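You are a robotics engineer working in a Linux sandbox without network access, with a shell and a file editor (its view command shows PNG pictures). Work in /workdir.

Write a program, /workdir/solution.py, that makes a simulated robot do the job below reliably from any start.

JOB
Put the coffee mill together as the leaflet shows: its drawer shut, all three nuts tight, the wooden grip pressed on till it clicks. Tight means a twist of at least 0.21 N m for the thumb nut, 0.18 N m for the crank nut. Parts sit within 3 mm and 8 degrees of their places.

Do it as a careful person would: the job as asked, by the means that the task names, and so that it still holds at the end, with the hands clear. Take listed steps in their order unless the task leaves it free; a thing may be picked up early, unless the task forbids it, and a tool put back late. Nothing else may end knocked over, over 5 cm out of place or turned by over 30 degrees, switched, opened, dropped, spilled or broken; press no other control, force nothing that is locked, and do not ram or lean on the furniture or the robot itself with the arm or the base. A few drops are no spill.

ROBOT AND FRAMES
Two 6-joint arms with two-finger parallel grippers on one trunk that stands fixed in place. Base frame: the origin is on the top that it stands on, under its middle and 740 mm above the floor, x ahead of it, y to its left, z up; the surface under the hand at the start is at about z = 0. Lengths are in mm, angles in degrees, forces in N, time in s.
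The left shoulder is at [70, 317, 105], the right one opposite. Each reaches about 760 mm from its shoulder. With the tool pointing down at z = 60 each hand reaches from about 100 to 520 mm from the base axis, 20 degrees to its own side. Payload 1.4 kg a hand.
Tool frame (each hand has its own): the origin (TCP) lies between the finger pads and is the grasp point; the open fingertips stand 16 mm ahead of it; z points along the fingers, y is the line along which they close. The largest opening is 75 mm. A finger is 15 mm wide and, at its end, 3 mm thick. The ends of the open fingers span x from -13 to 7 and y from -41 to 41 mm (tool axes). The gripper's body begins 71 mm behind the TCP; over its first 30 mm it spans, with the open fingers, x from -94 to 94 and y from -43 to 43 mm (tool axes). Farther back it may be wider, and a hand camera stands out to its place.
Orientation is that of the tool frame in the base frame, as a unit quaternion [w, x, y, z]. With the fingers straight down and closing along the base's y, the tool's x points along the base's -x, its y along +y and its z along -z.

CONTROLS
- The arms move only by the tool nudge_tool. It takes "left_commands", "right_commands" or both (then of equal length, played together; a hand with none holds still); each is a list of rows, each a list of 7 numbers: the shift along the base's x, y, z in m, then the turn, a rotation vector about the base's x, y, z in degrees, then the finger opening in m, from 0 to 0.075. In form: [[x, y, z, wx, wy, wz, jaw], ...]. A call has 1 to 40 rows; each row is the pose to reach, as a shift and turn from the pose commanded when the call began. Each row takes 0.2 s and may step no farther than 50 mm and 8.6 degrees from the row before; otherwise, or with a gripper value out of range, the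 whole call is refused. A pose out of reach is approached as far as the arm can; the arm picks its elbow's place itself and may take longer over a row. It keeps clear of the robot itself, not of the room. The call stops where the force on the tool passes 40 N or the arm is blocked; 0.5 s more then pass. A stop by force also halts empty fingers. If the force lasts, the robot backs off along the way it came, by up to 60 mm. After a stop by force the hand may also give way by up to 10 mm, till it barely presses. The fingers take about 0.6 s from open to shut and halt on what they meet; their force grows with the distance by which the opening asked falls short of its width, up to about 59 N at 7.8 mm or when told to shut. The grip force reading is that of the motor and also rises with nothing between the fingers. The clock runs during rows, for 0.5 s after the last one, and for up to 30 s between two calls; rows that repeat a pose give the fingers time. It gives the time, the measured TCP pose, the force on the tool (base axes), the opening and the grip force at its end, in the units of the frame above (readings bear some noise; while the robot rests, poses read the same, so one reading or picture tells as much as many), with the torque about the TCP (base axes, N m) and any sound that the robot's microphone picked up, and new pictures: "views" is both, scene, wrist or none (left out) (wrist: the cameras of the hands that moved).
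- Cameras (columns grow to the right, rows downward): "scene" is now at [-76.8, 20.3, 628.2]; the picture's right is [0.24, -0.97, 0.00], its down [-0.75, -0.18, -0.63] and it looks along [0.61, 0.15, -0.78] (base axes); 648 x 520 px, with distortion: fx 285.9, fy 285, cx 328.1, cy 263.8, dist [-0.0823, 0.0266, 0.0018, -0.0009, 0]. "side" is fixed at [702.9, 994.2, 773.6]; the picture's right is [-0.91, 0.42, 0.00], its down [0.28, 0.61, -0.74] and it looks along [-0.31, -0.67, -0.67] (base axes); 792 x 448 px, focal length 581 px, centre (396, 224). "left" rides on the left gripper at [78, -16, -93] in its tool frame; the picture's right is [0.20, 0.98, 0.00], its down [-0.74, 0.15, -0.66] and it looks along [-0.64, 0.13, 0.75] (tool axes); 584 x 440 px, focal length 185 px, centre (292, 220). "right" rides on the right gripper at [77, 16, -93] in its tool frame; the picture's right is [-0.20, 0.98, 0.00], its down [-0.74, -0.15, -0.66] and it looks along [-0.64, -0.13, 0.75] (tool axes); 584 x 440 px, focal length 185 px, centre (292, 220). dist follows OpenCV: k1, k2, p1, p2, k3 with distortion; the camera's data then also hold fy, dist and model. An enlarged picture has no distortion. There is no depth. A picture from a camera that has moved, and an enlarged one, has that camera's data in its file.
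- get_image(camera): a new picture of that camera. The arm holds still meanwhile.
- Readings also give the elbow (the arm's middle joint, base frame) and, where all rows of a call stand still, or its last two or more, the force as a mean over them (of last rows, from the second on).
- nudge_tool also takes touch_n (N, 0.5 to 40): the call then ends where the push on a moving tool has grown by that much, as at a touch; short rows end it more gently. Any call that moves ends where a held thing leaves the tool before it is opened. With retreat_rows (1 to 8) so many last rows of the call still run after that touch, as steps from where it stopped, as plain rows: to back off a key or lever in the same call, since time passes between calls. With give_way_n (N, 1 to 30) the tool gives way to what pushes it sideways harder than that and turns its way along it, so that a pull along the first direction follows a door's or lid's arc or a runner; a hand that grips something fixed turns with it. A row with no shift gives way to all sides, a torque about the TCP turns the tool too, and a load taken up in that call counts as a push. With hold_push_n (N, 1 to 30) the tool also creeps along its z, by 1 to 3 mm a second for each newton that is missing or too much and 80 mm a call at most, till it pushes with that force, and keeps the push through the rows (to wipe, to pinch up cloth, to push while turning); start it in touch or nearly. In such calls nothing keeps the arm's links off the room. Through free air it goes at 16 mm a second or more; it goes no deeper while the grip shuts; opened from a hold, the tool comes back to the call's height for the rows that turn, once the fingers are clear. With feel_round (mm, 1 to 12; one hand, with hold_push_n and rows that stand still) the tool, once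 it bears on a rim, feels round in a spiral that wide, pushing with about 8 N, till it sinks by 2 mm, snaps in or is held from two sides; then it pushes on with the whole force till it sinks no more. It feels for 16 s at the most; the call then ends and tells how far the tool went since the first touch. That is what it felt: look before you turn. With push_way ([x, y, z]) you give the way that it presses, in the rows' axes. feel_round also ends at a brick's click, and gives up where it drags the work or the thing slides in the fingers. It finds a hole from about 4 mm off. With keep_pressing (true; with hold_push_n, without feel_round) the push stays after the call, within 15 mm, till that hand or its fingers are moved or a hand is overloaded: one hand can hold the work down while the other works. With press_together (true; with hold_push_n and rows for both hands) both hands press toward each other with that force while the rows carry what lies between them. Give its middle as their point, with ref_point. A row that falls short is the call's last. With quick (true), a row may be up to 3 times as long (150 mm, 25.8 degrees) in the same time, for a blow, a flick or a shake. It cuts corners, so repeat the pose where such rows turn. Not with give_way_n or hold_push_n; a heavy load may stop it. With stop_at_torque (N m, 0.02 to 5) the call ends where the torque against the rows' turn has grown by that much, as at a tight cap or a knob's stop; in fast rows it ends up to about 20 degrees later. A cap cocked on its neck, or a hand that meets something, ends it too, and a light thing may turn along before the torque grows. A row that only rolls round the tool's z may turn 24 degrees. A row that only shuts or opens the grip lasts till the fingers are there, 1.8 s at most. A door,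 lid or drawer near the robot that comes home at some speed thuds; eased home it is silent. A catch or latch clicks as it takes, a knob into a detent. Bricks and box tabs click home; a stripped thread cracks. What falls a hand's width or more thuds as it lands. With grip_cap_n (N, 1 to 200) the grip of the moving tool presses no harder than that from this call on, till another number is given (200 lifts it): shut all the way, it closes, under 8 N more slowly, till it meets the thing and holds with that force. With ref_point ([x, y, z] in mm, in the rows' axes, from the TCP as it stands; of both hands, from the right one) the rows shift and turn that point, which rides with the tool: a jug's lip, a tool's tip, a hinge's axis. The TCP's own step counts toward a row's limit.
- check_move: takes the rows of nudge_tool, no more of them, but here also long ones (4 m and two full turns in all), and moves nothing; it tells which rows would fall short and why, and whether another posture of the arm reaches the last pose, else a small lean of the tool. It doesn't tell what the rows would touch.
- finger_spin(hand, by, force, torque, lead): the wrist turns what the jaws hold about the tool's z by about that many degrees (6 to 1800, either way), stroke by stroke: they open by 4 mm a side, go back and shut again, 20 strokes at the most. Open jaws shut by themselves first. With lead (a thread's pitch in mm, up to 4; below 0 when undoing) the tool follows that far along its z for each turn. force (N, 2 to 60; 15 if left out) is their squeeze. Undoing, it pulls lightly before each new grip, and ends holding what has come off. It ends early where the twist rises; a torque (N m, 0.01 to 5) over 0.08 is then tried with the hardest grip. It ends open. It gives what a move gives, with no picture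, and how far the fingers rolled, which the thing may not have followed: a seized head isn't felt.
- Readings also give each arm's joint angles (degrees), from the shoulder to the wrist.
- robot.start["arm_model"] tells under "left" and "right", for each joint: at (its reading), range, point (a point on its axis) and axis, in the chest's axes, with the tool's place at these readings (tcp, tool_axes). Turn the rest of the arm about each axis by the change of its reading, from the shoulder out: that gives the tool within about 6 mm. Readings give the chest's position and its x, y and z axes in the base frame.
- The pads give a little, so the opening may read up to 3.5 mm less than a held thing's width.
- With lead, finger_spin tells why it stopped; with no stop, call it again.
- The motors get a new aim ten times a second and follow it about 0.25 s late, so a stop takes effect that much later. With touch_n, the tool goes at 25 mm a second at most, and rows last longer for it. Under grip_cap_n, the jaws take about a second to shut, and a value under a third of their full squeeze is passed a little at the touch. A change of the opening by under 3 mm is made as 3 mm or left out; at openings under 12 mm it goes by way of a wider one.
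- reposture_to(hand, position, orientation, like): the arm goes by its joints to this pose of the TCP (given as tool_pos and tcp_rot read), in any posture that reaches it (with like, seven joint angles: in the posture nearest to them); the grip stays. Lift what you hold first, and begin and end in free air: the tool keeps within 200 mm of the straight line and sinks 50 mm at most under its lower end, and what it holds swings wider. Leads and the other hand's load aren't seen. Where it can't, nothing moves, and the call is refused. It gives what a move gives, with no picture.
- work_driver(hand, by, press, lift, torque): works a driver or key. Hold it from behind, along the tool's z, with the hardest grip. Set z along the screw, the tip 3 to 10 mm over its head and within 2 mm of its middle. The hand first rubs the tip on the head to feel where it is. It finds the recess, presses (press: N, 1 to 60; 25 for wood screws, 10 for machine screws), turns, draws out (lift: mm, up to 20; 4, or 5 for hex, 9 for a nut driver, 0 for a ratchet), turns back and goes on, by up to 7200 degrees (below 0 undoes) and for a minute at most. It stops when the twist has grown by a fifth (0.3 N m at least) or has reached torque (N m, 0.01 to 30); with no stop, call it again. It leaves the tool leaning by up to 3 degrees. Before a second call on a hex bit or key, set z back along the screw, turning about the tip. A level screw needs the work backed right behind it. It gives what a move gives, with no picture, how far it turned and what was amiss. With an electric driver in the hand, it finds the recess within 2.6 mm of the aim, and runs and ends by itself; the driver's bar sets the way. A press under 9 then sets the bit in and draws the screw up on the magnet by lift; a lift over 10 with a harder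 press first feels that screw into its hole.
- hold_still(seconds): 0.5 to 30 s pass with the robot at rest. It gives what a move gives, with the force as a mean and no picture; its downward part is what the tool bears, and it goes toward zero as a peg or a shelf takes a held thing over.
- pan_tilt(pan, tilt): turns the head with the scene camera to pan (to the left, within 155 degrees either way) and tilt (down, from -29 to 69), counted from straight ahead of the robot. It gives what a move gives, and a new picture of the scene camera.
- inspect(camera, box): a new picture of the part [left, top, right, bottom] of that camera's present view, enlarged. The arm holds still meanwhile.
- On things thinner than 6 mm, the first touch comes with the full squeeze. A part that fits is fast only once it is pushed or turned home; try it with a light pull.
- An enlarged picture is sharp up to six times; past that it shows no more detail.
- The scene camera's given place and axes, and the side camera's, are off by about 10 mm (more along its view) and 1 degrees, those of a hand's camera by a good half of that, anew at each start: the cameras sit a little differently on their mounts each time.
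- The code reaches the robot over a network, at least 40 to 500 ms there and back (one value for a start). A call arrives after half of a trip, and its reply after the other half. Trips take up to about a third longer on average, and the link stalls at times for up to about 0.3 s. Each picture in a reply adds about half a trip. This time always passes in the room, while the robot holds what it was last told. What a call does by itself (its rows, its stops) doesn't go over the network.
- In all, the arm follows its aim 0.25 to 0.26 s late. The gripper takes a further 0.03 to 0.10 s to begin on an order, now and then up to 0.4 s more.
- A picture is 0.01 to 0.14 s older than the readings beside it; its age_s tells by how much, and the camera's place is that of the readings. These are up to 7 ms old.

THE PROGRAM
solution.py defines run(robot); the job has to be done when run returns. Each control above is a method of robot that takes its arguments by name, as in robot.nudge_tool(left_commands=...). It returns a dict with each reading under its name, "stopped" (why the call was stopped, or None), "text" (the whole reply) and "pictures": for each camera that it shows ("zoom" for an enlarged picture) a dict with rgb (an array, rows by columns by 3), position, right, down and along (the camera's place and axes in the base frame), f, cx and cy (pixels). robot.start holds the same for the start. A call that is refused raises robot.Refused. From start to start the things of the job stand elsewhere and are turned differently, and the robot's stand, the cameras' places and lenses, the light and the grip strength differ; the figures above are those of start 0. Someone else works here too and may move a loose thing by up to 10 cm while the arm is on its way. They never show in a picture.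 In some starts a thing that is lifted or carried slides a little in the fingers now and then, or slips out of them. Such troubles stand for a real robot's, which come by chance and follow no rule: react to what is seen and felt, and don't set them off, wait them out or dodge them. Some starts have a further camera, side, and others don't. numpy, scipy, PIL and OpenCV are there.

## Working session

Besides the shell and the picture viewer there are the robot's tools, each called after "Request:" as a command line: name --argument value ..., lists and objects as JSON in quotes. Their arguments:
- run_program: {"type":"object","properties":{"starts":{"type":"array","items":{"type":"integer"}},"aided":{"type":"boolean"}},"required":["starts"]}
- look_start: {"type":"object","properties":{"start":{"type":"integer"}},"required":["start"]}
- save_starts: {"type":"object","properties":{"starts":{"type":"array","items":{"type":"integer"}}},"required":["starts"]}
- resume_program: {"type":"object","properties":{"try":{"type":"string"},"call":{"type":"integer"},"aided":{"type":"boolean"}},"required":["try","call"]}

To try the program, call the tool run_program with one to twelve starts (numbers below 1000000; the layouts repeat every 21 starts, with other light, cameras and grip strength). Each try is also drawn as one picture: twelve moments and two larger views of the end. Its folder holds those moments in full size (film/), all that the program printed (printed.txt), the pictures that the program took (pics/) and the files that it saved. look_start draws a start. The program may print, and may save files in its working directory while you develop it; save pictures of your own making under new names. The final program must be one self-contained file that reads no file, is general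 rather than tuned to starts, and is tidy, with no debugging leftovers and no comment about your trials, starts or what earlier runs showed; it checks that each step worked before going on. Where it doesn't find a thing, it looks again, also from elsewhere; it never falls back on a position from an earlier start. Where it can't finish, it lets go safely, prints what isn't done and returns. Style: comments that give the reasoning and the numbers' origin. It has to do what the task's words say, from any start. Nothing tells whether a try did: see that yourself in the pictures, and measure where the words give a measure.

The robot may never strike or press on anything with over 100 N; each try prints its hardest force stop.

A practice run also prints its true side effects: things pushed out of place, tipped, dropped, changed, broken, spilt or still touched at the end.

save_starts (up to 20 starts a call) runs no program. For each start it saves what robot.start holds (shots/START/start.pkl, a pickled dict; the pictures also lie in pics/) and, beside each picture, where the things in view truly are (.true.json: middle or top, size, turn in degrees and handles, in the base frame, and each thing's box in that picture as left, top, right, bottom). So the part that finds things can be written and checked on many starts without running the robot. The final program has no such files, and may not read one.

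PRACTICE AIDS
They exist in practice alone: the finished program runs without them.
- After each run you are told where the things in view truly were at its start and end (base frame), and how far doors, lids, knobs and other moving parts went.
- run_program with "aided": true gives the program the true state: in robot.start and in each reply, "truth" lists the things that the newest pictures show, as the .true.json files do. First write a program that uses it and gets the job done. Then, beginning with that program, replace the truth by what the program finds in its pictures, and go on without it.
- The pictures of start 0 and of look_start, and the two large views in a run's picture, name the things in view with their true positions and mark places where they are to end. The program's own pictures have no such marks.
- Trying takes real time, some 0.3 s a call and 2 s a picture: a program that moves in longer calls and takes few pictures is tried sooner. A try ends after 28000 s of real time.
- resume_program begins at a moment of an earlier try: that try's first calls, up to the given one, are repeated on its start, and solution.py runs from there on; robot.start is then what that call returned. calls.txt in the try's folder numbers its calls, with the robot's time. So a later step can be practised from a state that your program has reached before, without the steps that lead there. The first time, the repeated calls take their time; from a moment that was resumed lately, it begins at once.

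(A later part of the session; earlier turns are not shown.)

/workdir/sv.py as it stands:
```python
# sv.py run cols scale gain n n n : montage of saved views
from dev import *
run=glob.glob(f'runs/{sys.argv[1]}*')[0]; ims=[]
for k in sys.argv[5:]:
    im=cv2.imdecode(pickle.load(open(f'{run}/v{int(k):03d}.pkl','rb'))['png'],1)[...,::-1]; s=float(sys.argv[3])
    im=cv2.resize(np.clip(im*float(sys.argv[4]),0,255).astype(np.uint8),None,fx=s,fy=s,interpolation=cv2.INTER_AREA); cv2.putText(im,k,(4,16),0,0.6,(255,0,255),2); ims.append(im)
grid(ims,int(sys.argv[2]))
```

Request:
run_program --starts '[120,117,121,115,106,118,108,124,110,111,113,116]' --aided true

```text
start 120: the program ran to its end; ended at 1838 s after 914 calls; force stops 0; side effects: none; picture: runs/042_start120/film.png
truly, at the start (base frame, mm): mill case middle [375.0, -270.0, 55.0], turned 50.0 degrees; grounds drawer middle [521.0, -329.0, 22.0], turned 146.0 degrees; outer burr middle [737.0, -454.0, 11.0], turned -69.0 degrees; steel spindle middle [205.0, -142.0, 81.0], turned 124.0 degrees; thrust washer middle [151.0, -195.0, 4.0], turned 105.0 degrees; cone burr middle [75.0, -164.0, 11.0], turned -3.0 degrees; spindle sleeve middle [17.0, -140.0, 14.0], turned 143.0 degrees; red hopper middle [476.0, -463.0, 29.0], turned 138.0 degrees; hopper cover middle [638.0, -252.0, 8.0], turned 49.0 degrees; notched grind ring middle [431.0, -133.0, 6.0], turned -109.0 degrees; lock ring middle [371.0, -109.0, 4.0], turned -135.0 degrees; crank arm middle [580.0, -101.0, 14.0], turned -31.0 degrees; thumb nut middle [267.0, 15.0, 8.0], turned -103.0 degrees; thumb nut middle [137.0, -268.0, 8.0], turned 39.0 degrees; crank nut middle [489.0, -46.0, 10.0], turned -143.0 degrees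; wooden crank grip middle [128.0, -36.0, 13.0], turned -152.0 degrees
truly, at the end (base frame, mm): mill case middle [407.0, -268.0, 55.0], turned 99.0 degrees; grounds drawer middle [422.0, -266.0, 36.0], turned 99.0 degrees; outer burr middle [399.0, -269.0, 92.0], turned -83.0 degrees; steel spindle middle [399.0, -267.0, 136.0], turned 89.0 degrees; thrust washer middle [399.0, -268.0, 89.0], turned -2.0 degrees; cone burr middle [399.0, -268.0, 104.0], turned -18.0 degrees; spindle sleeve middle [399.0, -268.0, 129.0], turned -17.0 degrees; red hopper middle [399.0, -268.0, 118.0], turned 99.0 degrees; hopper cover middle [399.0, -267.0, 150.0], turned 68.0 degrees; notched grind ring middle [399.0, -267.0, 164.0], turned -92.0 degrees; lock ring middle [399.0, -267.0, 174.0], turned -175.0 degrees; crank arm middle [397.0, -232.0, 191.0], turned 93.0 degrees; thumb nut middle [409.0, -328.0, 102.0], turned -149.0 degrees; thumb nut middle [390.0, -210.0, 102.0], turned 62.0 degrees; crank nut middle [399.0, -266.0, 202.0], turned -13.0 degrees; wooden crank grip middle [395.0, -196.0, 206.0], turned -160.0 degrees
Trouble: stopped in row 7 (right hand): the held thing left the tool; the commanded pose is now the measured one
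Trouble: the drawer isn't home
Trouble: stopped in row 8 (right hand): the held thing left the tool; the commanded pose is now the measured one
Trouble: stopped in row 6 (right hand): the held thing left the tool; the commanded pose is now the measured one

start 117: the program ran to its end; ended at 1368 s after 812 calls; force stops 0; side effects: none; picture: runs/042_start117/film.png
truly, at the start (base frame, mm): mill case middle [429.0, 130.0, 55.0], turned 91.0 degrees; grounds drawer middle [190.0, 404.0, 22.0], turned -150.0 degrees; outer burr middle [199.0, 6.0, 11.0], turned 73.0 degrees; steel spindle middle [397.0, -18.0, 81.0], turned -92.0 degrees; thrust washer middle [436.0, -161.0, 4.0], turned 46.0 degrees; cone burr middle [468.0, -114.0, 11.0], turned -5.0 degrees; spindle sleeve middle [333.0, -64.0, 14.0], turned 165.0 degrees; red hopper middle [431.0, 394.0, 29.0], turned -99.0 degrees; hopper cover middle [181.0, 203.0, 8.0], turned 48.0 degrees; notched grind ring middle [295.0, -139.0, 6.0], turned -165.0 degrees; lock ring middle [204.0, -266.0, 4.0], turned -38.0 degrees; crank arm middle [287.0, 45.0, 14.0], turned 114.0 degrees; thumb nut middle [494.0, -65.0, 8.0], turned -151.0 degrees; thumb nut middle [414.0, -93.0, 8.0], turned 101.0 degrees; crank nut middle [360.0, -144.0, 10.0], turned -161.0 degrees; wooden crank grip middle [207.0, -68.0, 13.0], turned -86.0 degrees
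truly, at the end (base frame, mm): mill case middle [365.0, 131.0, 55.0], turned 115.0 degrees; grounds drawer middle [379.0, 138.0, 36.0], turned 115.0 degrees; outer burr middle [358.0, 128.0, 92.0], turned 54.0 degrees; steel spindle middle [357.0, 129.0, 136.0], turned -71.0 degrees; thrust washer middle [357.0, 128.0, 89.0], turned 49.0 degrees; cone burr middle [358.0, 128.0, 104.0], turned -1.0 degrees; spindle sleeve middle [358.0, 128.0, 129.0], turned 178.0 degrees; red hopper middle [358.0, 128.0, 118.0], turned -65.0 degrees; hopper cover middle [357.0, 129.0, 150.0], turned -6.0 degrees; notched grind ring middle [357.0, 128.0, 164.0], turned -144.0 degrees; lock ring middle [357.0, 129.0, 174.0], turned -4.0 degrees; crank arm middle [343.0, 161.0, 191.0], turned 114.0 degrees; thumb nut middle [383.0, 73.0, 102.0], turned -116.0 degrees; thumb nut middle [333.0, 183.0, 102.0], turned 90.0 degrees; crank nut middle [357.0, 129.0, 202.0], turned 7.0 degrees; wooden crank grip middle [329.0, 193.0, 206.0], turned -121.0 degrees
Trouble: the hopper sticks on its way
Trouble: the grind ring has been moved

start 121: the program ran to its end; ended at 1850 s after 1301 calls; force stops 0; side effects: mill hopper is still touched; picture: runs/042_start121/film.png
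truly, at the start (base frame, mm): mill case middle [472.0, 189.0, 55.0], turned -138.0 degrees; grounds drawer middle [471.0, 436.0, 22.0], turned 65.0 degrees; outer burr middle [588.0, 475.0, 11.0], turned -39.0 degrees; steel spindle middle [493.0, -16.0, 81.0], turned -134.0 degrees; thrust washer middle [219.0, -117.0, 4.0], turned 143.0 degrees; cone burr middle [315.0, 300.0, 11.0], turned 33.0 degrees; spindle sleeve middle [375.0, 47.0, 14.0], turned -146.0 degrees; red hopper middle [383.0, 347.0, 29.0], turned -35.0 degrees; hopper cover middle [589.0, 279.0, 8.0], turned 129.0 degrees; notched grind ring middle [542.0, 80.0, 6.0], turned 20.0 degrees; lock ring middle [233.0, 29.0, 4.0], turned 32.0 degrees; crank arm middle [184.0, 281.0, 14.0], turned -66.0 degrees; thumb nut middle [266.0, -37.0, 8.0], turned -117.0 degrees; thumb nut middle [276.0, 139.0, 8.0], turned -173.0 degrees; crank nut middle [301.0, 63.0, 10.0], turned -46.0 degrees; wooden crank grip middle [385.0, -40.0, 13.0], turned 163.0 degrees
truly, at the end (base frame, mm): mill case middle [409.0, 147.0, 55.0], turned -115.0 degrees; grounds drawer middle [396.0, 154.0, 36.0], turned -115.0 degrees; outer burr middle [416.0, 144.0, 92.0], turned -55.0 degrees; steel spindle middle [416.0, 144.0, 136.0], turned -115.0 degrees; thrust washer middle [416.0, 144.0, 89.0], turned -168.0 degrees; cone burr middle [415.0, 145.0, 104.0], turned 4.0 degrees; spindle sleeve middle [415.0, 145.0, 128.0], turned 150.0 degrees; red hopper middle [407.0, 146.0, 231.0], turned -106.0 degrees; hopper cover middle [589.0, 279.0, 8.0], turned 129.0 degrees; notched grind ring middle [542.0, 80.0, 6.0], turned 20.0 degrees; lock ring middle [233.0, 29.0, 4.0], turned 32.0 degrees; crank arm middle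 [184.0, 281.0, 14.0], turned -66.0 degrees; thumb nut middle [266.0, -37.0, 8.0], turned -117.0 degrees; thumb nut middle [276.0, 139.0, 8.0], turned -173.0 degrees; crank nut middle [301.0, 63.0, 10.0], turned -46.0 degrees; wooden crank grip middle [385.0, -40.0, 13.0], turned 163.0 degrees
Trouble: the drawer isn't where it was
Trouble: the hopper doesn't go on
Trouble: the hopper doesn't go on
Trouble: the hopper doesn't go on
Trouble: the hopper doesn't go on
Trouble: the hopper doesn't go on
Trouble: the hopper doesn't go on
Trouble: the hopper doesn't go on
Trouble: the hopper doesn't go on
Trouble: the hopper doesn't go on
Trouble: the hopper sticks on its way
FAILED the hopper sticks on its way
The left hand couldn't be cleared: there is no room for the hopper

start 115: the program ran to its end; ended at 740 s after 371 calls; force stops 0; side effects: none; picture: runs/042_start115/film.png
truly, at the start (base frame, mm): mill case middle [331.0, 238.0, 55.0], turned -151.0 degrees; grounds drawer middle [452.0, 366.0, 22.0], turned -120.0 degrees; outer burr middle [374.0, 457.0, 11.0], turned -118.0 degrees; steel spindle middle [327.0, 37.0, 81.0], turned -131.0 degrees; thrust washer middle [34.0, 183.0, 4.0], turned 69.0 degrees; cone burr middle [249.0, 115.0, 11.0], turned 30.0 degrees; spindle sleeve middle [194.0, 55.0, 14.0], turned 26.0 degrees; red hopper middle [567.0, 468.0, 29.0], turned -128.0 degrees; hopper cover middle [630.0, 394.0, 8.0], turned -103.0 degrees; notched grind ring middle [289.0, -111.0, 6.0], turned -103.0 degrees; lock ring middle [238.0, -34.0, 4.0], turned -98.0 degrees; crank arm middle [458.0, 521.0, 14.0], turned 48.0 degrees; thumb nut middle [214.0, 158.0, 8.0], turned -53.0 degrees; thumb nut middle [100.0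, -46.0, 8.0], turned 7.0 degrees; crank nut middle [132.0, 24.0, 10.0], turned 110.0 degrees; wooden crank grip middle [216.0, 318.0, 13.0], turned -49.0 degrees
truly, at the end (base frame, mm): mill case middle [331.0, 238.0, 55.0], turned -151.0 degrees; grounds drawer middle [324.0, 251.0, 36.0], turned -151.0 degrees; outer burr middle [335.0, 231.0, 92.0], turned -152.0 degrees; steel spindle middle [335.0, 231.0, 136.0], turned -63.0 degrees; thrust washer middle [70.0, 182.0, 4.0], turned 77.0 degrees; cone burr middle [249.0, 115.0, 11.0], turned 30.0 degrees; spindle sleeve middle [201.0, -8.0, 14.0], turned 21.0 degrees; red hopper middle [567.0, 468.0, 29.0], turned -128.0 degrees; hopper cover middle [630.0, 394.0, 8.0], turned -103.0 degrees; notched grind ring middle [289.0, -111.0, 6.0], turned -103.0 degrees; lock ring middle [238.0, -34.0, 4.0], turned -98.0 degrees; crank arm middle [458.0, 521.0, 14.0], turned 48.0 degrees; thumb nut middle [214.0, 158.0, 8.0], turned -53.0 degrees; thumb nut middle [100.0, -46.0, 8.0], turned 7.0 degrees; crank nut middle [142.0, -125.0, 10.0], turned 109.0 degrees; wooden crank grip middle [214.0, 317.0, 13.0], turned -117.0 degrees
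Trouble: the thrust washer isn't where it was
Trouble: the thrust washer isn't where it was
Trouble: the thrust washer isn't where it was
Trouble: the thrust washer isn't where it was
Trouble: the thrust washer isn't where it was
Trouble: the thrust washer isn't where it was
Trouble: the thrust washer isn't where it was
Trouble: the thrust washer isn't where it was
Trouble: the thrust washer isn't where it was
Trouble: the thrust washer isn't where it was
FAILED the thrust washer isn't where it was

start 106: the program ran to its end; ended at 1616 s after 893 calls; force stops 0; side effects: none; picture: runs/042_start106/film.png
truly, at the start (base frame, mm): mill case middle [428.0, 193.0, 55.0], turned -46.0 degrees; grounds drawer middle [436.0, 442.0, 22.0], turned -102.0 degrees; outer burr middle [166.0, 411.0, 11.0], turned 13.0 degrees; steel spindle middle [292.0, 121.0, 81.0], turned -147.0 degrees; thrust washer middle [334.0, -91.0, 4.0], turned -59.0 degrees; cone burr middle [138.0, 272.0, 11.0], turned 168.0 degrees; spindle sleeve middle [335.0, 46.0, 14.0], turned -52.0 degrees; red hopper middle [602.0, 323.0, 29.0], turned 51.0 degrees; hopper cover middle [549.0, 577.0, 8.0], turned 82.0 degrees; notched grind ring middle [220.0, 180.0, 6.0], turned -48.0 degrees; lock ring middle [154.0, 194.0, 4.0], turned 61.0 degrees; crank arm middle [276.0, 363.0, 14.0], turned 82.0 degrees; thumb nut middle [355.0, -50.0, 8.0], turned 131.0 degrees; thumb nut middle [217.0, 34.0, 8.0], turned 117.0 degrees; crank nut middle [449.0, -92.0, 10.0], turned -72.0 degrees; wooden crank grip middle [240.0, 263.0, 13.0], turned -167.0 degrees
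truly, at the end (base frame, mm): mill case middle [427.0, 201.0, 55.0], turned -92.0 degrees; grounds drawer middle [412.0, 201.0, 36.0], turned -92.0 degrees; outer burr middle [434.0, 201.0, 92.0], turned -152.0 degrees; steel spindle middle [434.0, 200.0, 136.0], turned -112.0 degrees; thrust washer middle [434.0, 201.0, 89.0], turned 24.0 degrees; cone burr middle [434.0, 200.0, 104.0], turned 52.0 degrees; spindle sleeve middle [434.0, 200.0, 129.0], turned -43.0 degrees; red hopper middle [435.0, 200.0, 118.0], turned 88.0 degrees; hopper cover middle [435.0, 199.0, 150.0], turned 18.0 degrees; notched grind ring middle [434.0, 199.0, 164.0], turned 8.0 degrees; lock ring middle [434.0, 199.0, 174.0], turned 148.0 degrees; crank arm middle [423.0, 166.0, 191.0], turned -109.0 degrees; thumb nut middle [432.0, 141.0, 102.0], turned 115.0 degrees; thumb nut middle [437.0, 261.0, 102.0], turned 104.0 degrees; crank nut middle [434.0, 199.0, 202.0], turned 85.0 degrees; wooden crank grip middle [412.0, 132.0, 206.0], turned 156.0 degrees

start 118: the program ran to its end; ended at 1293 s after 812 calls; force stops 0; side effects: none; picture: runs/042_start118/film.png
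truly, at the start (base frame, mm): mill case middle [348.0, 288.0, 55.0], turned -135.0 degrees; grounds drawer middle [540.0, 315.0, 22.0], turned -132.0 degrees; outer burr middle [339.0, 437.0, 11.0], turned -32.0 degrees; steel spindle middle [253.0, 190.0, 81.0], turned -139.0 degrees; thrust washer middle [408.0, 84.0, 4.0], turned -47.0 degrees; cone burr middle [442.0, 199.0, 11.0], turned 55.0 degrees; spindle sleeve middle [296.0, 40.0, 14.0], turned -130.0 degrees; red hopper middle [562.0, 491.0, 29.0], turned 4.0 degrees; hopper cover middle [232.0, 568.0, 8.0], turned 107.0 degrees; notched grind ring middle [340.0, -47.0, 6.0], turned 134.0 degrees; lock ring middle [131.0, 128.0, 4.0], turned 63.0 degrees; crank arm middle [217.0, 332.0, 14.0], turned -108.0 degrees; thumb nut middle [139.0, -9.0, 8.0], turned -131.0 degrees; thumb nut middle [419.0, 154.0, 8.0], turned 62.0 degrees; crank nut middle [306.0, 131.0, 10.0], turned -130.0 degrees; wooden crank grip middle [145.0, 230.0, 13.0], turned -35.0 degrees
truly, at the end (base frame, mm): mill case middle [347.0, 288.0, 55.0], turned -135.0 degrees; grounds drawer middle [337.0, 299.0, 36.0], turned -135.0 degrees; outer burr middle [353.0, 282.0, 92.0], turned -76.0 degrees; steel spindle middle [352.0, 282.0, 136.0], turned -139.0 degrees; thrust washer middle [352.0, 282.0, 89.0], turned -37.0 degrees; cone burr middle [353.0, 282.0, 104.0], turned 4.0 degrees; spindle sleeve middle [353.0, 281.0, 129.0], turned -101.0 degrees; red hopper middle [353.0, 281.0, 118.0], turned 45.0 degrees; hopper cover middle [352.0, 281.0, 150.0], turned 40.0 degrees; notched grind ring middle [353.0, 281.0, 164.0], turned 172.0 degrees; lock ring middle [352.0, 281.0, 174.0], turned -170.0 degrees; crank arm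 middle [328.0, 256.0, 191.0], turned -134.0 degrees; thumb nut middle [395.0, 325.0, 102.0], turned 0.0 degrees; thumb nut middle [311.0, 240.0, 102.0], turned 42.0 degrees; crank nut middle [352.0, 281.0, 202.0], turned 30.0 degrees; wooden crank grip middle [303.0, 230.0, 206.0], turned -130.0 degrees
Trouble: the arm would meet the robot
Trouble: the arm would meet the robot
Trouble: the arm would meet the robot
Trouble: the arm would meet the robot

start 108: the program ran to its end; ended at 893 s after 588 calls; force stops 0; side effects: none; picture: runs/042_start108/film.png
truly, at the start (base frame, mm): mill case middle [332.0, 210.0, 55.0], turned -91.0 degrees; grounds drawer middle [231.0, 570.0, 22.0], turned 83.0 degrees; outer burr middle [235.0, 450.0, 11.0], turned -56.0 degrees; steel spindle middle [309.0, 71.0, 81.0], turned -96.0 degrees; thrust washer middle [96.0, 166.0, 4.0], turned 98.0 degrees; cone burr middle [264.0, -6.0, 11.0], turned 172.0 degrees; spindle sleeve middle [217.0, 190.0, 14.0], turned 50.0 degrees; red hopper middle [405.0, 519.0, 29.0], turned -110.0 degrees; hopper cover middle [272.0, 364.0, 8.0], turned 111.0 degrees; notched grind ring middle [608.0, -3.0, 6.0], turned 22.0 degrees; lock ring middle [489.0, 229.0, 4.0], turned 2.0 degrees; crank arm middle [168.0, 246.0, 14.0], turned -84.0 degrees; thumb nut middle [172.0, -71.0, 8.0], turned 6.0 degrees; thumb nut middle [462.0, 355.0, 8.0], turned -34.0 degrees; crank nut middle [191.0, 63.0, 10.0], turned 98.0 degrees; wooden crank grip middle [293.0, -89.0, 13.0], turned 66.0 degrees
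truly, at the end (base frame, mm): mill case middle [332.0, 210.0, 55.0], turned -91.0 degrees; grounds drawer middle [317.0, 210.0, 36.0], turned -91.0 degrees; outer burr middle [340.0, 210.0, 92.0], turned -151.0 degrees; steel spindle middle [340.0, 209.0, 136.0], turned -91.0 degrees; thrust washer middle [340.0, 209.0, 89.0], turned -128.0 degrees; cone burr middle [340.0, 209.0, 104.0], turned -145.0 degrees; spindle sleeve middle [340.0, 209.0, 129.0], turned 46.0 degrees; red hopper middle [341.0, 209.0, 118.0], turned -91.0 degrees; hopper cover middle [272.0, 364.0, 8.0], turned 111.0 degrees; notched grind ring middle [608.0, -3.0, 6.0], turned 22.0 degrees; lock ring middle [489.0, 229.0, 4.0], turned 2.0 degrees; crank arm middle [50.0, 601.0, 14.0], turned 91.0 degrees; thumb nut middle [341.0, 269.0, 102.0], turned 11.0 degrees; thumb nut middle [339.0, 149.0, 103.0], turned 107.0 degrees; crank nut middle [191.0, 63.0, 10.0], turned 98.0 degrees; wooden crank grip middle [293.0, -89.0, 13.0], turned 66.0 degrees
Trouble: the arm would meet the robot
Trouble: the hopper sticks on its way
Trouble: stopped in row 20 (left hand): the held thing left the tool; the commanded pose is now the measured one
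Trouble: the fingers lost the thumb nut
Trouble: the fingers lost the thumb nut
Trouble: the fingers lost the thumb nut
Trouble: the fingers lost the thumb nut
Trouble: the fingers lost the thumb nut
Trouble: the fingers lost the thumb nut
Trouble: the fingers lost the thumb nut
Trouble: the fingers lost the thumb nut
Trouble: the fingers lost the thumb nut
FAILED the fingers lost the thumb nut

start 124: the program ran to its end; ended at 485 s after 330 calls; force stops 0; side effects: none; picture: runs/042_start124/film.png
truly, at the start (base frame, mm): mill case middle [457.0, -55.0, 55.0], turned -178.0 degrees; grounds drawer middle [594.0, -28.0, 22.0], turned -180.0 degrees; outer burr middle [469.0, -193.0, 11.0], turned 167.0 degrees; steel spindle middle [260.0, -118.0, 81.0], turned 154.0 degrees; thrust washer middle [389.0, 221.0, 4.0], turned 38.0 degrees; cone burr middle [380.0, 54.0, 11.0], turned 111.0 degrees; spindle sleeve middle [79.0, -18.0, 14.0], turned 17.0 degrees; red hopper middle [730.0, -160.0, 29.0], turned -35.0 degrees; hopper cover middle [720.0, 15.0, 8.0], turned -161.0 degrees; notched grind ring middle [285.0, 123.0, 6.0], turned -30.0 degrees; lock ring middle [232.0, -206.0, 4.0], turned -180.0 degrees; crank arm middle [564.0, 113.0, 14.0], turned -160.0 degrees; thumb nut middle [139.0, -172.0, 8.0], turned -159.0 degrees; thumb nut middle [563.0, -182.0, 8.0], turned 44.0 degrees; crank nut middle [306.0, 63.0, 10.0], turned -155.0 degrees; wooden crank grip middle [449.0, 53.0, 13.0], turned 178.0 degrees
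truly, at the end (base frame, mm): mill case middle [457.0, -55.0, 55.0], turned -178.0 degrees; grounds drawer middle [594.0, -28.0, 22.0], turned -180.0 degrees; outer burr middle [469.0, -193.0, 11.0], turned 167.0 degrees; steel spindle middle [260.0, -118.0, 81.0], turned 154.0 degrees; thrust washer middle [389.0, 221.0, 4.0], turned 38.0 degrees; cone burr middle [380.0, 54.0, 11.0], turned 111.0 degrees; spindle sleeve middle [79.0, -18.0, 14.0], turned 17.0 degrees; red hopper middle [730.0, -160.0, 29.0], turned -35.0 degrees; hopper cover middle [720.0, 15.0, 8.0], turned -161.0 degrees; notched grind ring middle [285.0, 123.0, 6.0], turned -30.0 degrees; lock ring middle [232.0, -206.0, 4.0], turned -180.0 degrees; crank arm middle [564.0, 113.0, 14.0], turned -160.0 degrees; thumb nut middle [139.0, -172.0, 8.0], turned -159.0 degrees; thumb nut middle [563.0, -182.0, 8.0], turned 44.0 degrees; crank nut middle [306.0, 63.0, 10.0], turned -155.0 degrees; wooden crank grip middle [449.0, 53.0, 13.0], turned 178.0 degrees
Trouble: the right hand's camera can't make out the case
Trouble: the right hand's camera can't make out the case
Trouble: the right hand's camera can't make out the case
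Trouble: the right hand's camera can't make out the case
Trouble: the right hand's camera can't make out the case
Trouble: the right hand's camera can't make out the case
Trouble: the right hand's camera can't make out the case
Trouble: the right hand's camera can't make out the case
Trouble: the right hand's camera can't make out the case
Trouble: the right hand's camera can't make out the case
FAILED the right hand's camera can't make out the case

start 110: the program ran to its end; ended at 1460 s after 856 calls; force stops 0; side effects: none; picture: runs/042_start110/film.png
truly, at the start (base frame, mm): mill case middle [495.0, -50.0, 55.0], turned 180.0 degrees; grounds drawer middle [667.0, 10.0, 22.0], turned 104.0 degrees; outer burr middle [498.0, 63.0, 11.0], turned -177.0 degrees; steel spindle middle [301.0, -45.0, 81.0], turned 177.0 degrees; thrust washer middle [341.0, 225.0, 4.0], turned -130.0 degrees; cone burr middle [305.0, -177.0, 11.0], turned 115.0 degrees; spindle sleeve middle [428.0, 59.0, 14.0], turned 29.0 degrees; red hopper middle [696.0, -147.0, 29.0], turned 172.0 degrees; hopper cover middle [599.0, 160.0, 8.0], turned 115.0 degrees; notched grind ring middle [355.0, 47.0, 6.0], turned 39.0 degrees; lock ring middle [164.0, -46.0, 4.0], turned -69.0 degrees; crank arm middle [461.0, 180.0, 14.0], turned 82.0 degrees; thumb nut middle [176.0, -100.0, 8.0], turned -75.0 degrees; thumb nut middle [417.0, -200.0, 8.0], turned 0.0 degrees; crank nut middle [198.0, 59.0, 10.0], turned 60.0 degrees; wooden crank grip middle [112.0, -168.0, 13.0], turned 125.0 degrees
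truly, at the end (base frame, mm): mill case middle [437.0, -54.0, 55.0], turned 107.0 degrees; grounds drawer middle [451.0, -51.0, 36.0], turned 107.0 degrees; outer burr middle [429.0, -57.0, 92.0], turned 165.0 degrees; steel spindle middle [430.0, -56.0, 136.0], turned 99.0 degrees; thrust washer middle [430.0, -56.0, 89.0], turned -167.0 degrees; cone burr middle [430.0, -56.0, 104.0], turned 107.0 degrees; spindle sleeve middle [429.0, -56.0, 129.0], turned 17.0 degrees; red hopper middle [430.0, -56.0, 118.0], turned -73.0 degrees; hopper cover middle [430.0, -55.0, 150.0], turned 77.0 degrees; notched grind ring middle [430.0, -55.0, 164.0], turned 32.0 degrees; lock ring middle [429.0, -56.0, 174.0], turned -45.0 degrees; crank arm middle [423.0, -21.0, 191.0], turned 100.0 degrees; thumb nut middle [412.0, 1.0, 102.0], turned -66.0 degrees; thumb nut middle [447.0, -114.0, 102.0], turned 17.0 degrees; crank nut middle [429.0, -55.0, 202.0], turned -158.0 degrees; wooden crank grip middle [417.0, 14.0, 206.0], turned 177.0 degrees
Trouble: the arm would meet the robot
Trouble: the arm would meet the robot

start 111: the program ran to its end; ended at 2396 s after 2549 calls; force stops 0; side effects: none; picture: runs/042_start111/film.png
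truly, at the start (base frame, mm): mill case middle [428.0, -22.0, 55.0], turned 177.0 degrees; grounds drawer middle [463.0, 232.0, 22.0], turned 59.0 degrees; outer burr middle [742.0, 110.0, 11.0], turned 2.0 degrees; steel spindle middle [251.0, 39.0, 81.0], turned -151.0 degrees; thrust washer middle [238.0, -110.0, 4.0], turned -134.0 degrees; cone burr middle [154.0, 236.0, 11.0], turned 154.0 degrees; spindle sleeve middle [289.0, -101.0, 14.0], turned 100.0 degrees; red hopper middle [654.0, -111.0, 29.0], turned -157.0 degrees; hopper cover middle [581.0, 1.0, 8.0], turned 88.0 degrees; notched grind ring middle [283.0, 125.0, 6.0], turned -68.0 degrees; lock ring middle [70.0, -84.0, 4.0], turned -102.0 degrees; crank arm middle [614.0, 226.0, 14.0], turned -162.0 degrees; thumb nut middle [435.0, 104.0, 8.0], turned 13.0 degrees; thumb nut middle [307.0, 195.0, 8.0], turned 133.0 degrees; crank nut middle [568.0, 85.0, 10.0], turned 163.0 degrees; wooden crank grip middle [139.0, -51.0, 13.0], turned 65.0 degrees
truly, at the end (base frame, mm): mill case middle [407.0, -128.0, 55.0], turned 104.0 degrees; grounds drawer middle [421.0, -125.0, 36.0], turned 104.0 degrees; outer burr middle [399.0, -130.0, 92.0], turned -75.0 degrees; steel spindle middle [399.0, -130.0, 136.0], turned -168.0 degrees; thrust washer middle [398.0, -130.0, 89.0], turned -149.0 degrees; cone burr middle [254.0, 194.0, 11.0], turned -115.0 degrees; spindle sleeve middle [289.0, -101.0, 14.0], turned 100.0 degrees; red hopper middle [654.0, -111.0, 29.0], turned -157.0 degrees; hopper cover middle [581.0, 1.0, 8.0], turned 88.0 degrees; notched grind ring middle [283.0, 125.0, 6.0], turned -68.0 degrees; lock ring middle [70.0, -84.0, 4.0], turned -102.0 degrees; crank arm middle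 [614.0, 226.0, 14.0], turned -162.0 degrees; thumb nut middle [511.0, 114.0, 8.0], turned 12.0 degrees; thumb nut middle [307.0, 195.0, 8.0], turned 133.0 degrees; crank nut middle [432.0, 71.0, 10.0], turned 148.0 degrees; wooden crank grip middle [139.0, -51.0, 13.0], turned 65.0 degrees
Trouble: the thumb nut has been moved
Trouble: stopped in row 6 (left hand): the held thing left the tool; the commanded pose is now the measured one
Trouble: the arm would meet the robot
Trouble: stopped in row 9 (right hand): the held thing left the tool; the commanded pose is now the measured one
Trouble: not found: cone burr
Trouble: not found: cone burr
Trouble: not found: cone burr
Trouble: not found: cone burr
Trouble: not found: cone burr
Trouble: not found: cone burr
Trouble: not found: cone burr
Trouble: not found: cone burr
Trouble: not found: cone burr
FAILED not found: cone burr

start 113: the program ran to its end; ended at 986 s after 967 calls; force stops 0; side effects: none; picture: runs/042_start113/film.png
truly, at the start (base frame, mm): mill case middle [365.0, 121.0, 55.0], turned 21.0 degrees; grounds drawer middle [501.0, 230.0, 22.0], turned -141.0 degrees; outer burr middle [488.0, 360.0, 11.0], turned -44.0 degrees; steel spindle middle [332.0, -49.0, 81.0], turned -135.0 degrees; thrust washer middle [335.0, 314.0, 4.0], turned -102.0 degrees; cone burr middle [197.0, 152.0, 11.0], turned -93.0 degrees; spindle sleeve middle [239.0, 182.0, 14.0], turned 39.0 degrees; red hopper middle [592.0, 80.0, 29.0], turned -118.0 degrees; hopper cover middle [270.0, 344.0, 8.0], turned 142.0 degrees; notched grind ring middle [251.0, -89.0, 6.0], turned 0.0 degrees; lock ring middle [183.0, -191.0, 4.0], turned 46.0 degrees; crank arm middle [447.0, 437.0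, 14.0], turned -83.0 degrees; thumb nut middle [353.0, -132.0, 8.0], turned 39.0 degrees; thumb nut middle [414.0, -90.0, 8.0], turned 34.0 degrees; crank nut middle [117.0, 15.0, 10.0], turned 167.0 degrees; wooden crank grip middle [508.0, -10.0, 13.0], turned 90.0 degrees
truly, at the end (base frame, mm): mill case middle [301.0, 90.0, 55.0], turned 46.0 degrees; grounds drawer middle [312.0, 79.0, 36.0], turned 46.0 degrees; outer burr middle [295.0, 95.0, 92.0], turned -73.0 degrees; steel spindle middle [295.0, 95.0, 136.0], turned -133.0 degrees; thrust washer middle [296.0, 95.0, 89.0], turned -150.0 degrees; cone burr middle [140.0, -58.0, 11.0], turned 30.0 degrees; spindle sleeve middle [239.0, 182.0, 14.0], turned 39.0 degrees; red hopper middle [592.0, 80.0, 29.0], turned -118.0 degrees; hopper cover middle [270.0, 344.0, 8.0], turned 142.0 degrees; notched grind ring middle [251.0, -89.0, 6.0], turned 0.0 degrees; lock ring middle [183.0, -191.0, 4.0], turned 46.0 degrees; crank arm middle [447.0, 437.0, 14.0], turned -83.0 degrees; thumb nut middle [353.0, -132.0, 8.0], turned 39.0 degrees; thumb nut middle [414.0, -90.0, 8.0], turned 34.0 degrees; crank nut middle [117.0, 15.0, 10.0], turned 167.0 degrees; wooden crank grip middle [508.0, -10.0, 13.0], turned 90.0 degrees
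Trouble: the drawer has been moved
Trouble: stopped in row 6 (left hand): the held thing left the tool; the commanded pose is now the measured one
Trouble: stopped in row 12 (left hand): the held thing left the tool; the commanded pose is now the measured one
Trouble: not found: cone burr
Trouble: not found: cone burr
Trouble: the cone burr is out of reach
Trouble: the cone burr is out of reach
Trouble: the cone burr is out of reach
Trouble: the cone burr is out of reach
Trouble: the cone burr is out of reach
Trouble: the cone burr is out of reach
Trouble: the cone burr is out of reach
FAILED the cone burr is out of reach

start 116: the program ran to its end; ended at 1595 s after 819 calls; force stops 0; side effects: none; picture: runs/042_start116/film.png
truly, at the start (base frame, mm): mill case middle [457.0, 186.0, 55.0], turned -133.0 degrees; grounds drawer middle [521.0, 329.0, 22.0], turned -143.0 degrees; outer burr middle [394.0, 384.0, 11.0], turned -122.0 degrees; steel spindle middle [495.0, 42.0, 81.0], turned -139.0 degrees; thrust washer middle [210.0, 245.0, 4.0], turned -125.0 degrees; cone burr middle [307.0, -2.0, 11.0], turned 173.0 degrees; spindle sleeve middle [477.0, -92.0, 14.0], turned 155.0 degrees; red hopper middle [658.0, 269.0, 29.0], turned -136.0 degrees; hopper cover middle [567.0, 428.0, 8.0], turned 98.0 degrees; notched grind ring middle [240.0, -82.0, 6.0], turned -40.0 degrees; lock ring middle [240.0, 79.0, 4.0], turned 143.0 degrees; crank arm middle [291.0, 154.0, 14.0], turned 113.0 degrees; thumb nut middle [306.0, -190.0, 8.0], turned 70.0 degrees; thumb nut middle [603.0, 141.0, 8.0], turned 142.0 degrees; crank nut middle [357.0, 66.0, 10.0], turned -162.0 degrees; wooden crank grip middle [136.0, 8.0, 13.0], turned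 -175.0 degrees
truly, at the end (base frame, mm): mill case middle [394.0, 242.0, 55.0], turned -85.0 degrees; grounds drawer middle [380.0, 241.0, 36.0], turned -85.0 degrees; outer burr middle [402.0, 243.0, 92.0], turned -143.0 degrees; steel spindle middle [403.0, 242.0, 136.0], turned -93.0 degrees; thrust washer middle [403.0, 243.0, 89.0], turned 169.0 degrees; cone burr middle [403.0, 242.0, 104.0], turned -160.0 degrees; spindle sleeve middle [403.0, 242.0, 129.0], turned 179.0 degrees; red hopper middle [403.0, 243.0, 118.0], turned -85.0 degrees; hopper cover middle [403.0, 242.0, 150.0], turned 64.0 degrees; notched grind ring middle [403.0, 242.0, 164.0], turned -2.0 degrees; lock ring middle [403.0, 242.0, 174.0], turned 178.0 degrees; crank arm middle [402.0, 207.0, 191.0], turned -91.0 degrees; thumb nut middle [397.0, 303.0, 102.0], turned 69.0 degrees; thumb nut middle [408.0, 183.0, 102.0], turned 155.0 degrees; crank nut middle [403.0, 241.0, 202.0], turned 26.0 degrees; wooden crank grip middle [402.0, 171.0, 206.0], turned 162.0 degrees
Trouble: stopped in row 27 (left hand): the held thing left the tool; the commanded pose is now the measured one
Trouble: stopped in row 24 (right hand): the held thing left the tool; the commanded pose is now the measured one
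```

```bash
cd /workdir; cat lg; cat src/x_dev.py | cut -c1-220 | head -130
```

```text
#!/usr/bin/env python3
import sys,re
L=open('/workdir/runs/%s/log.txt'%sys.argv[1]).read().split('\n')
a=sys.argv[2] if len(sys.argv)>2 else 'STEP 0'; b=sys.argv[3] if len(sys.argv)>3 else 'zzzz'
on=False
for l in L:
    if a in l: on=True
    elif on and b in l: break
    if not on or re.search(r'sight_case.*fit|sight_fingers.*fit|sight_loose.*scene => fit|^   state',l): continue
    if 'sink' in l and 'True' in l and '-s' not in sys.argv: continue
    m=re.search(r'stroke (\d+).*twist (\S+)',l)
    if m and int(m[1])%12!=2 and float(m[2])<0.17 and "TIGHT" not in l: continue
    print(re.sub(r' +',' ',l)[:170])


# ---- development only ----
import pickle, os, traceback
np.set_printoptions(precision=1,suppress=True,linewidth=220)
_LOG=open('log.txt','a')
_CALLS=open('replies.txt','a')
def log(*a):
    print(*a,file=_LOG,flush=True)
def truth_things(t):
    t=t['things'] if isinstance(t,dict) else t
    out={}
    for x in t: out[x['name']+('2' if x['name'] in out else '')]=x
    return out
TRUTH={}; _T0=time.time()
class Spy:
    def __init__(s,robot):
        s._r=robot; s.start=robot.start; s.Refused=robot.Refused; s.n=0; s.calls=0; s.clock=0; s.truth=robot.start.get('truth'); s.last=robot.start
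        if s.truth: TRUTH.update(truth_things(s.truth))
    def __getattr__(s,name):
        f=getattr(s._r,name)
        def call(**k):
            r=f(**k); s.calls+=1; s.clock=r.get('clock',s.clock)
            if 'left_tool_pos' in r: s.last=r
            if r.get('truth'): s.truth=r['truth']; TRUTH.update(truth_things(s.truth))
            extra=[l for l in r['text'].split('\n') if not l.startswith(('left_','right_','chest','clock','head pan','truth'))] if name not in('inspect','get_image') else []
            side='left' if 'left_commands' in k else 'right' if 'right_commands' in k else None
            print('#%d %.1f [%.0f] %s'%(s.calls,s.clock,time.time()-_T0,name),[len(v) if isinstance(v,list) else v for v in k.values()],[l[:400] for l in extra],
                  side and name!='check_move' and (side,r[side+'_tool_pos'],r[side+'_force'],r[side+'_finger_gap'],r[side+'_grasp_force'],r[side+'_joint angles']),file=_CALLS,flush=True)
            if r.get('stopped') or name!='check_move' and any(w in r['text'] for w in ('sound','heard','click','thud','crack','reach')): log('   !! #%d %.0fs %s'%(s.calls,s.clock,name),r.get('stopped'),[e[:200] for e in 
            return r
        return call
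_look=Rig.look
def _look2(self,name,points=None,around=0.0):
    v=_look(self,name,points,around); s=self.robot; v.n=s.n
    d=dict(f=v.f,cx=v.centre[0]+.5,cy=v.centre[1]+.5,camera=v.camera,name=name,given=v.given,x=self.bearings.x.copy(),P=self.bearings.P.astype(np.float32),mounts=self.bearings.mounts,truth=s.truth,call=s.calls,
           q={k:a.q for k,a in self.arms.items()},gap={k:a.gap for k,a in self.arms.items()},T={k:a.T for k,a in self.arms.items()},
           things=[(t.kind.name,t.T) for t in getattr(self,'things',[])],
           png=cv2.imencode('.jpg',v.rgb[...,::-1],[cv2.IMWRITE_JPEG_QUALITY,97])[1])
    pickle.dump(d,open('v%03d.pkl'%s.n,'wb')); s.n+=1
    return v
Rig.look=_look2
NAMES={'mill case':(CASE,(0,8)),'grounds drawer':(DRAWER,(0,-33.5)),'outer burr':(BURR,(0,0)),'steel spindle':(SPINDLE,(0,0)),'thrust washer':(WASHER,(0,0)),'cone burr':(CONE,(0,0)),'spindle sleeve':(SLEEVE,(0,0)),'red h
def true_pose(n,t=None):
    t=t or TRUTH[n]; k,off=NAMES[n]
    return flat(*t['centre'][:2],t['yaw'],t['foot_top_z'][0])@pose((*off,0))
def truth_of(b,thing):
    """the true pose of a thing in the true case's frame, from the newest picture"""
    c=[(norm(vec(*x['centre'])-thing.middle),x) for x in b.robot.truth or [] if x['name'] in NAMES and NAMES[x['name']][0] is thing.kind]
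    if not c or 'mill case' not in TRUTH: return ''
    x=min(c,key=lambda c:c[0])[1]; T=inv(true_pose('mill case'))@true_pose(x['name'],x)
    return 'TRUE %s yaw %.0f tilt %s'%(T[:3,3],yaw_of(T),x['tilt'])
def _d(x):
    if isinstance(x,Thing): return x.kind.name
    if isinstance(x,Kind): return x.name
    if isinstance(x,Arm): return x.side
    if isinstance(x,Way): return 'way(%s lean %.0f w%.0f score %.0f extra %s blk %s)'%(x.side,math.degrees(math.acos(np.clip(-x.grasp.tool[2,2],-1,1))),x.grasp.width,x.score,x.extra if np.isscalar(x.extra) else '',[t.kin
    if isinstance(x,Fit): return 'fit(%.2f n%d s%.1f %s)'%(x.cover,x.count,x.strain,x.step)
    if isinstance(x,np.ndarray) and x.size==3: return str(x)
    if isinstance(x,tuple): return ' '.join(map(_d,x)).strip()
    if isinstance(x,(str,bool,type(None))): return str(x)
    if isinstance(x,(int,float)): return '%.1f'%x
    return ''
def _at(b): return '#%d %.0fs'%(b.robot.calls,b.robot.clock)
def _after(cls,name):
    f=getattr(cls,name)
    def w(self,*a,**k):
        r=f(self,*a,**k); t=next((x for x in a if isinstance(x,Thing)),None) or next((x.held for x in a if isinstance(x,Arm)),None)
        log('      %s v%d #%d'%(name,self.robot.n-1,self.robot.calls),_d(a),'=>',_d(r),truth_of(self,t) if t and name in('sight_seated','sight_tilt') else ''); return r
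    setattr(cls,name,w)
def _before(cls,name):
    f=getattr(cls,name)
    def w(self,*a,**k):
        log('  >',name,_at(self),'cpu %.0f'%time.process_time(),_d(a)); return f(self,*a,**k)
    setattr(cls,name,w)
for _n in ('sight_case','sight_fingers','sight_loose','sight_seated','sight_held','sight_tilt','sight_spindle'): _after(Bench,_n)
for _n in ('take_thing','put_down','rake','slide_case','clear','put_away','find_all','confirm','forget','reach_crank','screw','swing_crank','feel_in'): _before(Mill,_n)
_adopt=Survey.adopt
def _adopt2(self,t):
    _adopt(self,t); log('      FOUND',t.kind.name,t.middle,'%.0f'%yaw_of(t.T),'v%d'%(self.robot.n-1))
Survey.adopt=_adopt2
_sink=Hands.sink
def _sink2(self,arm,T,*a,**k):
    C=inv(self.bearings.case()); H=arm.hold if arm.held else np.eye(4); p0=(C@arm.T@H)[:3,3]; r=_sink(self,arm,T,*a,**k)
    log('        sink #%d'%self.robot.calls,r,p0,'->',(C@arm.T@H)[:3,3],'short %.1f'%(arm.T[2,3]-T[2,3]),'F',self.robot.last[arm.side+'_force']); return r
Hands.sink=_sink2
def _stroked(self,nut,arm,helper,tight,angle):
    k=self.k=getattr(self,'k',0)+1 if nut.turned>130 else 0
    if self.robot.truth and (tight or k%6==2): self.robot.get_image(camera='scene')
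    log('        stroke',k,_at(self),'twist %.2f gap %.1f turned %.2f %s %.0f'%(self.robot.last[arm.side+'_torque'][2],arm.gap,nut.turned/360,'TIGHT' if tight else '',angle),'lag',(arm.aimed-arm.T)[:3,3],'%.1f'%rotvec(ar
Mill.stroked=_stroked
def _troubled(self,t):
    log('  TROUBLE',_at(self),t,[f.name for f in traceback.extract_tb(t.__traceback__)][1:])
    if not isinstance(t,Trouble): log('CRASH',traceback.format_exc())
Mill.troubled=_troubled
def _shared():
    g=globals(); out={n:v for n,v in g.items() if isinstance(v,(Kind,type)) and n[0]!='_'}
    for k,gs in GRASPS.items(): out.update({'%s/%d'%(k.name,i):x for i,x in enumerate(gs+SHIFTS.get(k,[]))})
    return out
def dump(b,tag):
    b.take(b.robot.hold_still(seconds=0.5)); ids={id(v):n for n,v in _shared().items()}; ids[id(b.robot)]='robot'
    class P(pickle.Pickler):
        def persistent_id(s,o): return ids.get(id(o))
    lenses=b.lenses; b.lenses={n:{k:(v if k!='rgb' else np.broadcast_to(np.uint8(0),v.shape[:2]+(0,))) for k,v in l.items()} for n,l in lenses.items()}
    P(open('state_%s.pkl'%tag,'wb')).dump((b,TRUTH,b.robot.calls,b.robot.n)); b.lenses=lenses
def load_state(f,robot):
    sh=_shared(); sh['robot']=robot
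    class U(pickle.Unpickler):
        def persistent_load(s,n): return sh[n]
    b,t,robot.calls,robot.n=U(open(f,'rb')).load(); TRUTH.update(t)
    b.__dict__.setdefault('refuted',[])
    for x in b.things: x.__dict__.setdefault('faint',False)
    return b
def report(b):
    if not b.robot.truth: return
    b.robot.get_image(camera='scene')
    for t in b.things:
        if t.seat is not None: log('END',t.kind.name,truth_of(b,t))
def drive(b,first=0,last=99):
    steps=b.steps()
    try:
        for k,step in list(enumerate(steps))[first:last]:
            log('STEP',k,step[0],_at(b),'cpu %.0f'%time.process_time(),'real %.0f'%(time.time()-_T0)); b.insist(*step[1:]); dump(b,k+1); log('   state',k+1,'call',b.robot.calls)
        log('ALL DONE',_at(b))
    except Trouble as e: log('FAILED',_at(b),e); print('FAILED',e)
    except Exception: log('CRASH',_at(b),traceback.format_exc()); print('CRASH'); return
    b.stand_clear(); report(b); import resource; log('FINISHED',_at(b),'rss',resource.getrusage(resource.RUSAGE_SELF).ru_maxrss//1024,'cpu %.0f'%time.process_time(),'real %.0f'%(time.time()-_T0))
def run(robot):
    drive(Mill(Spy(robot)))
```

```bash
cd /workdir && head -c 5000 runs/042_start124/log.txt
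```

```text
STEP 0 find the parts #0 0s cpu 1 real 0
      sight_fingers v0 #4 left => fit(0.93 n506 s0.5 [-0.   0.1 -0.1 -0.2 -0.1  0.1]) 
      sight_fingers v1 #6 left => fit(0.91 n508 s1.0 [-0.4 -0.1  0.3 -0.1  0.2  0.1]) 
      sight_fingers v2 #10 right => fit(0.85 n654 s0.4 [ 0.   0.2 -0.1 -0.  -0.1 -0.2]) 
      sight_fingers v3 #12 right => fit(0.95 n522 s1.2 [-0.6 -0.   0.3 -0.1  0.3 -0.1]) 
      FOUND mill case [447.6 -66.   54.5] -179 v5
      FOUND spindle's block [ 248.8 -129.6   12.8] 64 v7
      sight_case v8 #18 scene => fit(0.73 n385 s0.8 [-5.1  0.9  5.5 -0.1  0.3 -0. ]) 
      sight_case v9 #20 right => None 
      sight_case v10 #22 right => fit(0.48 n309 s0.2 [ 0.8 -0.3 -0.   0.   0.1  0.2]) 
      sight_case v11 #24 right => None 
      sight_case v12 #26 right => None 
      sight_case v13 #28 right => None 
      sight_case v14 #30 right => None 
      sight_case v15 #32 right => None 
      sight_case v16 #34 right => None 
      sight_case v17 #36 right => None 
  TROUBLE #36 55s the right hand's camera can't make out the case ['survey', 'calibrate']
      sight_fingers v18 #40 left => fit(0.94 n504 s0.5 [ 0.2  0.  -0.2 -0.  -0.1  0.1]) 
      sight_fingers v19 #42 left => fit(0.90 n292 s0.9 [-0.4 -0.   0.2 -0.   0.2 -0. ]) 
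      sight_fingers v20 #44 right => fit(0.90 n307 s0.7 [ 0.   0.3 -0.2  0.1 -0.  -0.1]) 
      sight_fingers v21 #46 right => fit(0.89 n526 s1.0 [-0.1 -0.4  0.2 -0.2 -0.   0. ]) 
      sight_case v24 #50 scene => fit(0.68 n387 s0.2 [-0.  -0.2 -0.1  0.  -0.  -0. ]) 
      sight_case v25 #52 right => None 
      sight_case v26 #54 right => fit(0.51 n113 s3.6 [ 0.9  1.8  0.8  0.1 -0.1 -0. ]) 
      sight_case v27 #56 right => None 
      sight_case v28 #58 right => None 
      sight_case v29 #60 right => None 
      sight_case v30 #62 right => None 
      sight_case v31 #64 right => None 
      sight_case v32 #66 right => None 
      sight_case v33 #68 right => None 
  TROUBLE #68 104s the right hand's camera can't make out the case ['survey', 'calibrate']
      sight_fingers v34 #72 left => fit(0.94 n504 s0.6 [ 0.2  0.  -0.2 -0.  -0.1  0.1]) 
      sight_fingers v35 #74 left => fit(0.90 n292 s0.8 [-0.3 -0.   0.2 -0.   0.1 -0. ]) 
      sight_fingers v36 #76 right => fit(0.96 n305 s0.9 [ 0.4  0.  -0.2 -0.  -0.1 -0.1]) 
      sight_fingers v37 #78 right => fit(0.96 n298 s0.7 [-0.3  0.   0.2 -0.   0.1 -0. ]) 
      sight_case v40 #82 scene => fit(0.69 n385 s0.1 [-0.1 -0.1 -0.  -0.   0.  -0. ]) 
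      sight_case v41 #84 right => None 
      sight_case v42 #86 right => fit(0.48 n188 s1.7 [ 0.6  0.2 -0.4 -0.1 -0.   0. ]) 
      sight_case v43 #88 right => None 
      sight_case v44 #90 right => None 
      sight_case v45 #92 right => None 
      sight_case v46 #94 right => None 
      sight_case v47 #96 right => None 
      sight_case v48 #98 right => None 
      sight_case v49 #100 right => None 
  TROUBLE #100 152s the right hand's camera can't make out the case ['survey', 'calibrate']
      sight_fingers v50 #104 left => fit(0.94 n504 s0.6 [ 0.2  0.  -0.2 -0.  -0.1  0.1]) 
      sight_fingers v51 #106 left => fit(0.90 n292 s0.8 [-0.3  0.   0.2 -0.   0.1 -0. ]) 
      sight_fingers v52 #108 right => fit(0.96 n305 s0.8 [ 0.3 -0.  -0.2  0.  -0.1 -0.1]) 
      sight_fingers v53 #110 right => fit(0.95 n523 s0.8 [-0.3  0.   0.2 -0.   0.1  0. ]) 
      sight_case v56 #114 scene => fit(0.69 n220 s0.1 [-0.1 -0.1  0.  -0.   0.  -0. ]) 
      sight_case v57 #116 right => None 
      sight_case v58 #118 right => fit(0.48 n184 s2.5 [ 0.1  0.6  0.1 -0.  -0.1  0.1]) 
      sight_case v59 #120 right => None 
      sight_case v60 #122 right => None 
      sight_case v61 #124 right => None 
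      sight_case v62 #126 right => None 
      sight_case v63 #128 right => None 
      sight_case v64 #130 right => None 
      sight_case v65 #132 right => None 
  TROUBLE #132 199s the right hand's camera can't make out the case ['survey', 'calibrate']
      sight_fingers v66 #136 left => fit(0.94 n504 s0.6 [ 0.2  0.  -0.2 -0.  -0.1  0. ]) 
      sight_fingers v67 #138 left => fit(0.91 n509 s0.8 [-0.3 -0.   0.2 -0.   0.1 -0. ]) 
      sight_fingers v68 #140 right => fit(0.96 n305 s0.8 [ 0.3 -0.  -0.2 -0.  -0.1 -0.1]) 
      sight_fingers v69 #142 right => fit(0.95 n523 s0.8 [-0.3  0.   0.1 -0.   0.1  0. ]) 
      sight_case v72 #146 scene => fit(0.69 n387 s0.1 [-0.  -0.1 -0.   0.   0.  -0. ]) 
      sight_case v73 #148 right => None 
      sight_case v74 #150 right => fit(0.49 n105 s1.1 [-0.4 -0.2 -0.3 -0.1  0.1  0.1]) 
      sight_case v75 #152 right => None 
      sight_case v76 #154 right => None 
      sight_case v77 #156 right => None 
      sight_case v78 #158 right => None 
      sight_case v79 #160 right => None 
      sight_case v80 #162 right => None 
      sight_case v81 #164 right => None 
  TROUBLE #164 246s the right hand's camera can't make out the case ['survey', 'calibrate']
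      sight_fingers v82 #168 left => fit(0.95 n504 s0.6 [ 0.2  0.  -0.2 -0.  -0.1  0. ]) 
      sight_fingers v83 
```

```bash
cd /workdir && cat tmp/sv.py | head -40; cat tmp/rv.py; ./py tmp/sv.py 4 0.6 1 "mill case" 042_start124:8,9,10,11,12,13,14,15 2>&1 | tail -3
```

```text
"""sv.py cols scale gain kinds(comma, substring; - for none; prefix ! = true pose) run:1,2 ..."""
from tmp.fake import *
from dev import draw,grid,loadview
K={k.name:k for k in g.values() if isinstance(k,Kind)}
def tp(t):
    k,off=NAMES[t['name']]; return k,flat(*t['centre'][:2],t['yaw'],t['foot_top_z'][0])@pose((*off,0))
if __name__=='__main__':
    cols,scale,gain,kinds=int(sys.argv[1]),float(sys.argv[2]),float(sys.argv[3]),sys.argv[4]; ims=[]
    for a in sys.argv[5:]:
        run,ids=a.split(':')
        for i in ids.split(','):
            v=loadview(g,f'runs/{run}/v{int(i):03d}.pkl')
            th=[tp(t) for t in v.d['truth'] if t['name'] in NAMES] if kinds[0]=='!' else [(K[n],T) for n,T in v.d['things']]
            im=draw(g,v,[(k.mesh,T) for k,T in th if any(w in k.name for w in kinds.lstrip('!').split(','))],scale,gain=gain)
            cv2.putText(im,f'{run[4:]}:{i}',(4,14),0,0.5,(255,255,0),1); ims.append(im)
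    grid(ims,cols)
from tmp.fake import *
def bench(f):
    """a Mill around a saved view"""
    v=dev.loadview(g,f); d=v.d; b=Mill.__new__(Mill); b.robot=None; b.refuted=[]; b.shunned=[]; b.table=None; b.bearings=Bearings(d['mounts']); b.bearings.x=d['x'].copy(); b.bearings.P=d['P'].astype(float)
    b.arms={s:Arm(s,b) for s in SIDES}
    for s,a in b.arms.items(): a.q=d['q'][s]; a.gap=d['gap'][s]
    K={k.name:k for k in g.values() if isinstance(k,Kind)}; b.things=[Thing(K[n],T,b) for n,T in d['things']]
    run=os.path.dirname(f); b.table_tints={}
    for x in sorted(glob.glob(run+'/v0[0-3]?.pkl')):
        w=dev.loadview(g,x)
        if w.name not in b.table_tints and w.f<300: b.table_tints[w.name]=table_tint(w)
    b.blank_arms(v); b.look=lambda *a,**k:v; b.given=lambda n:v.given
    return b,v
```

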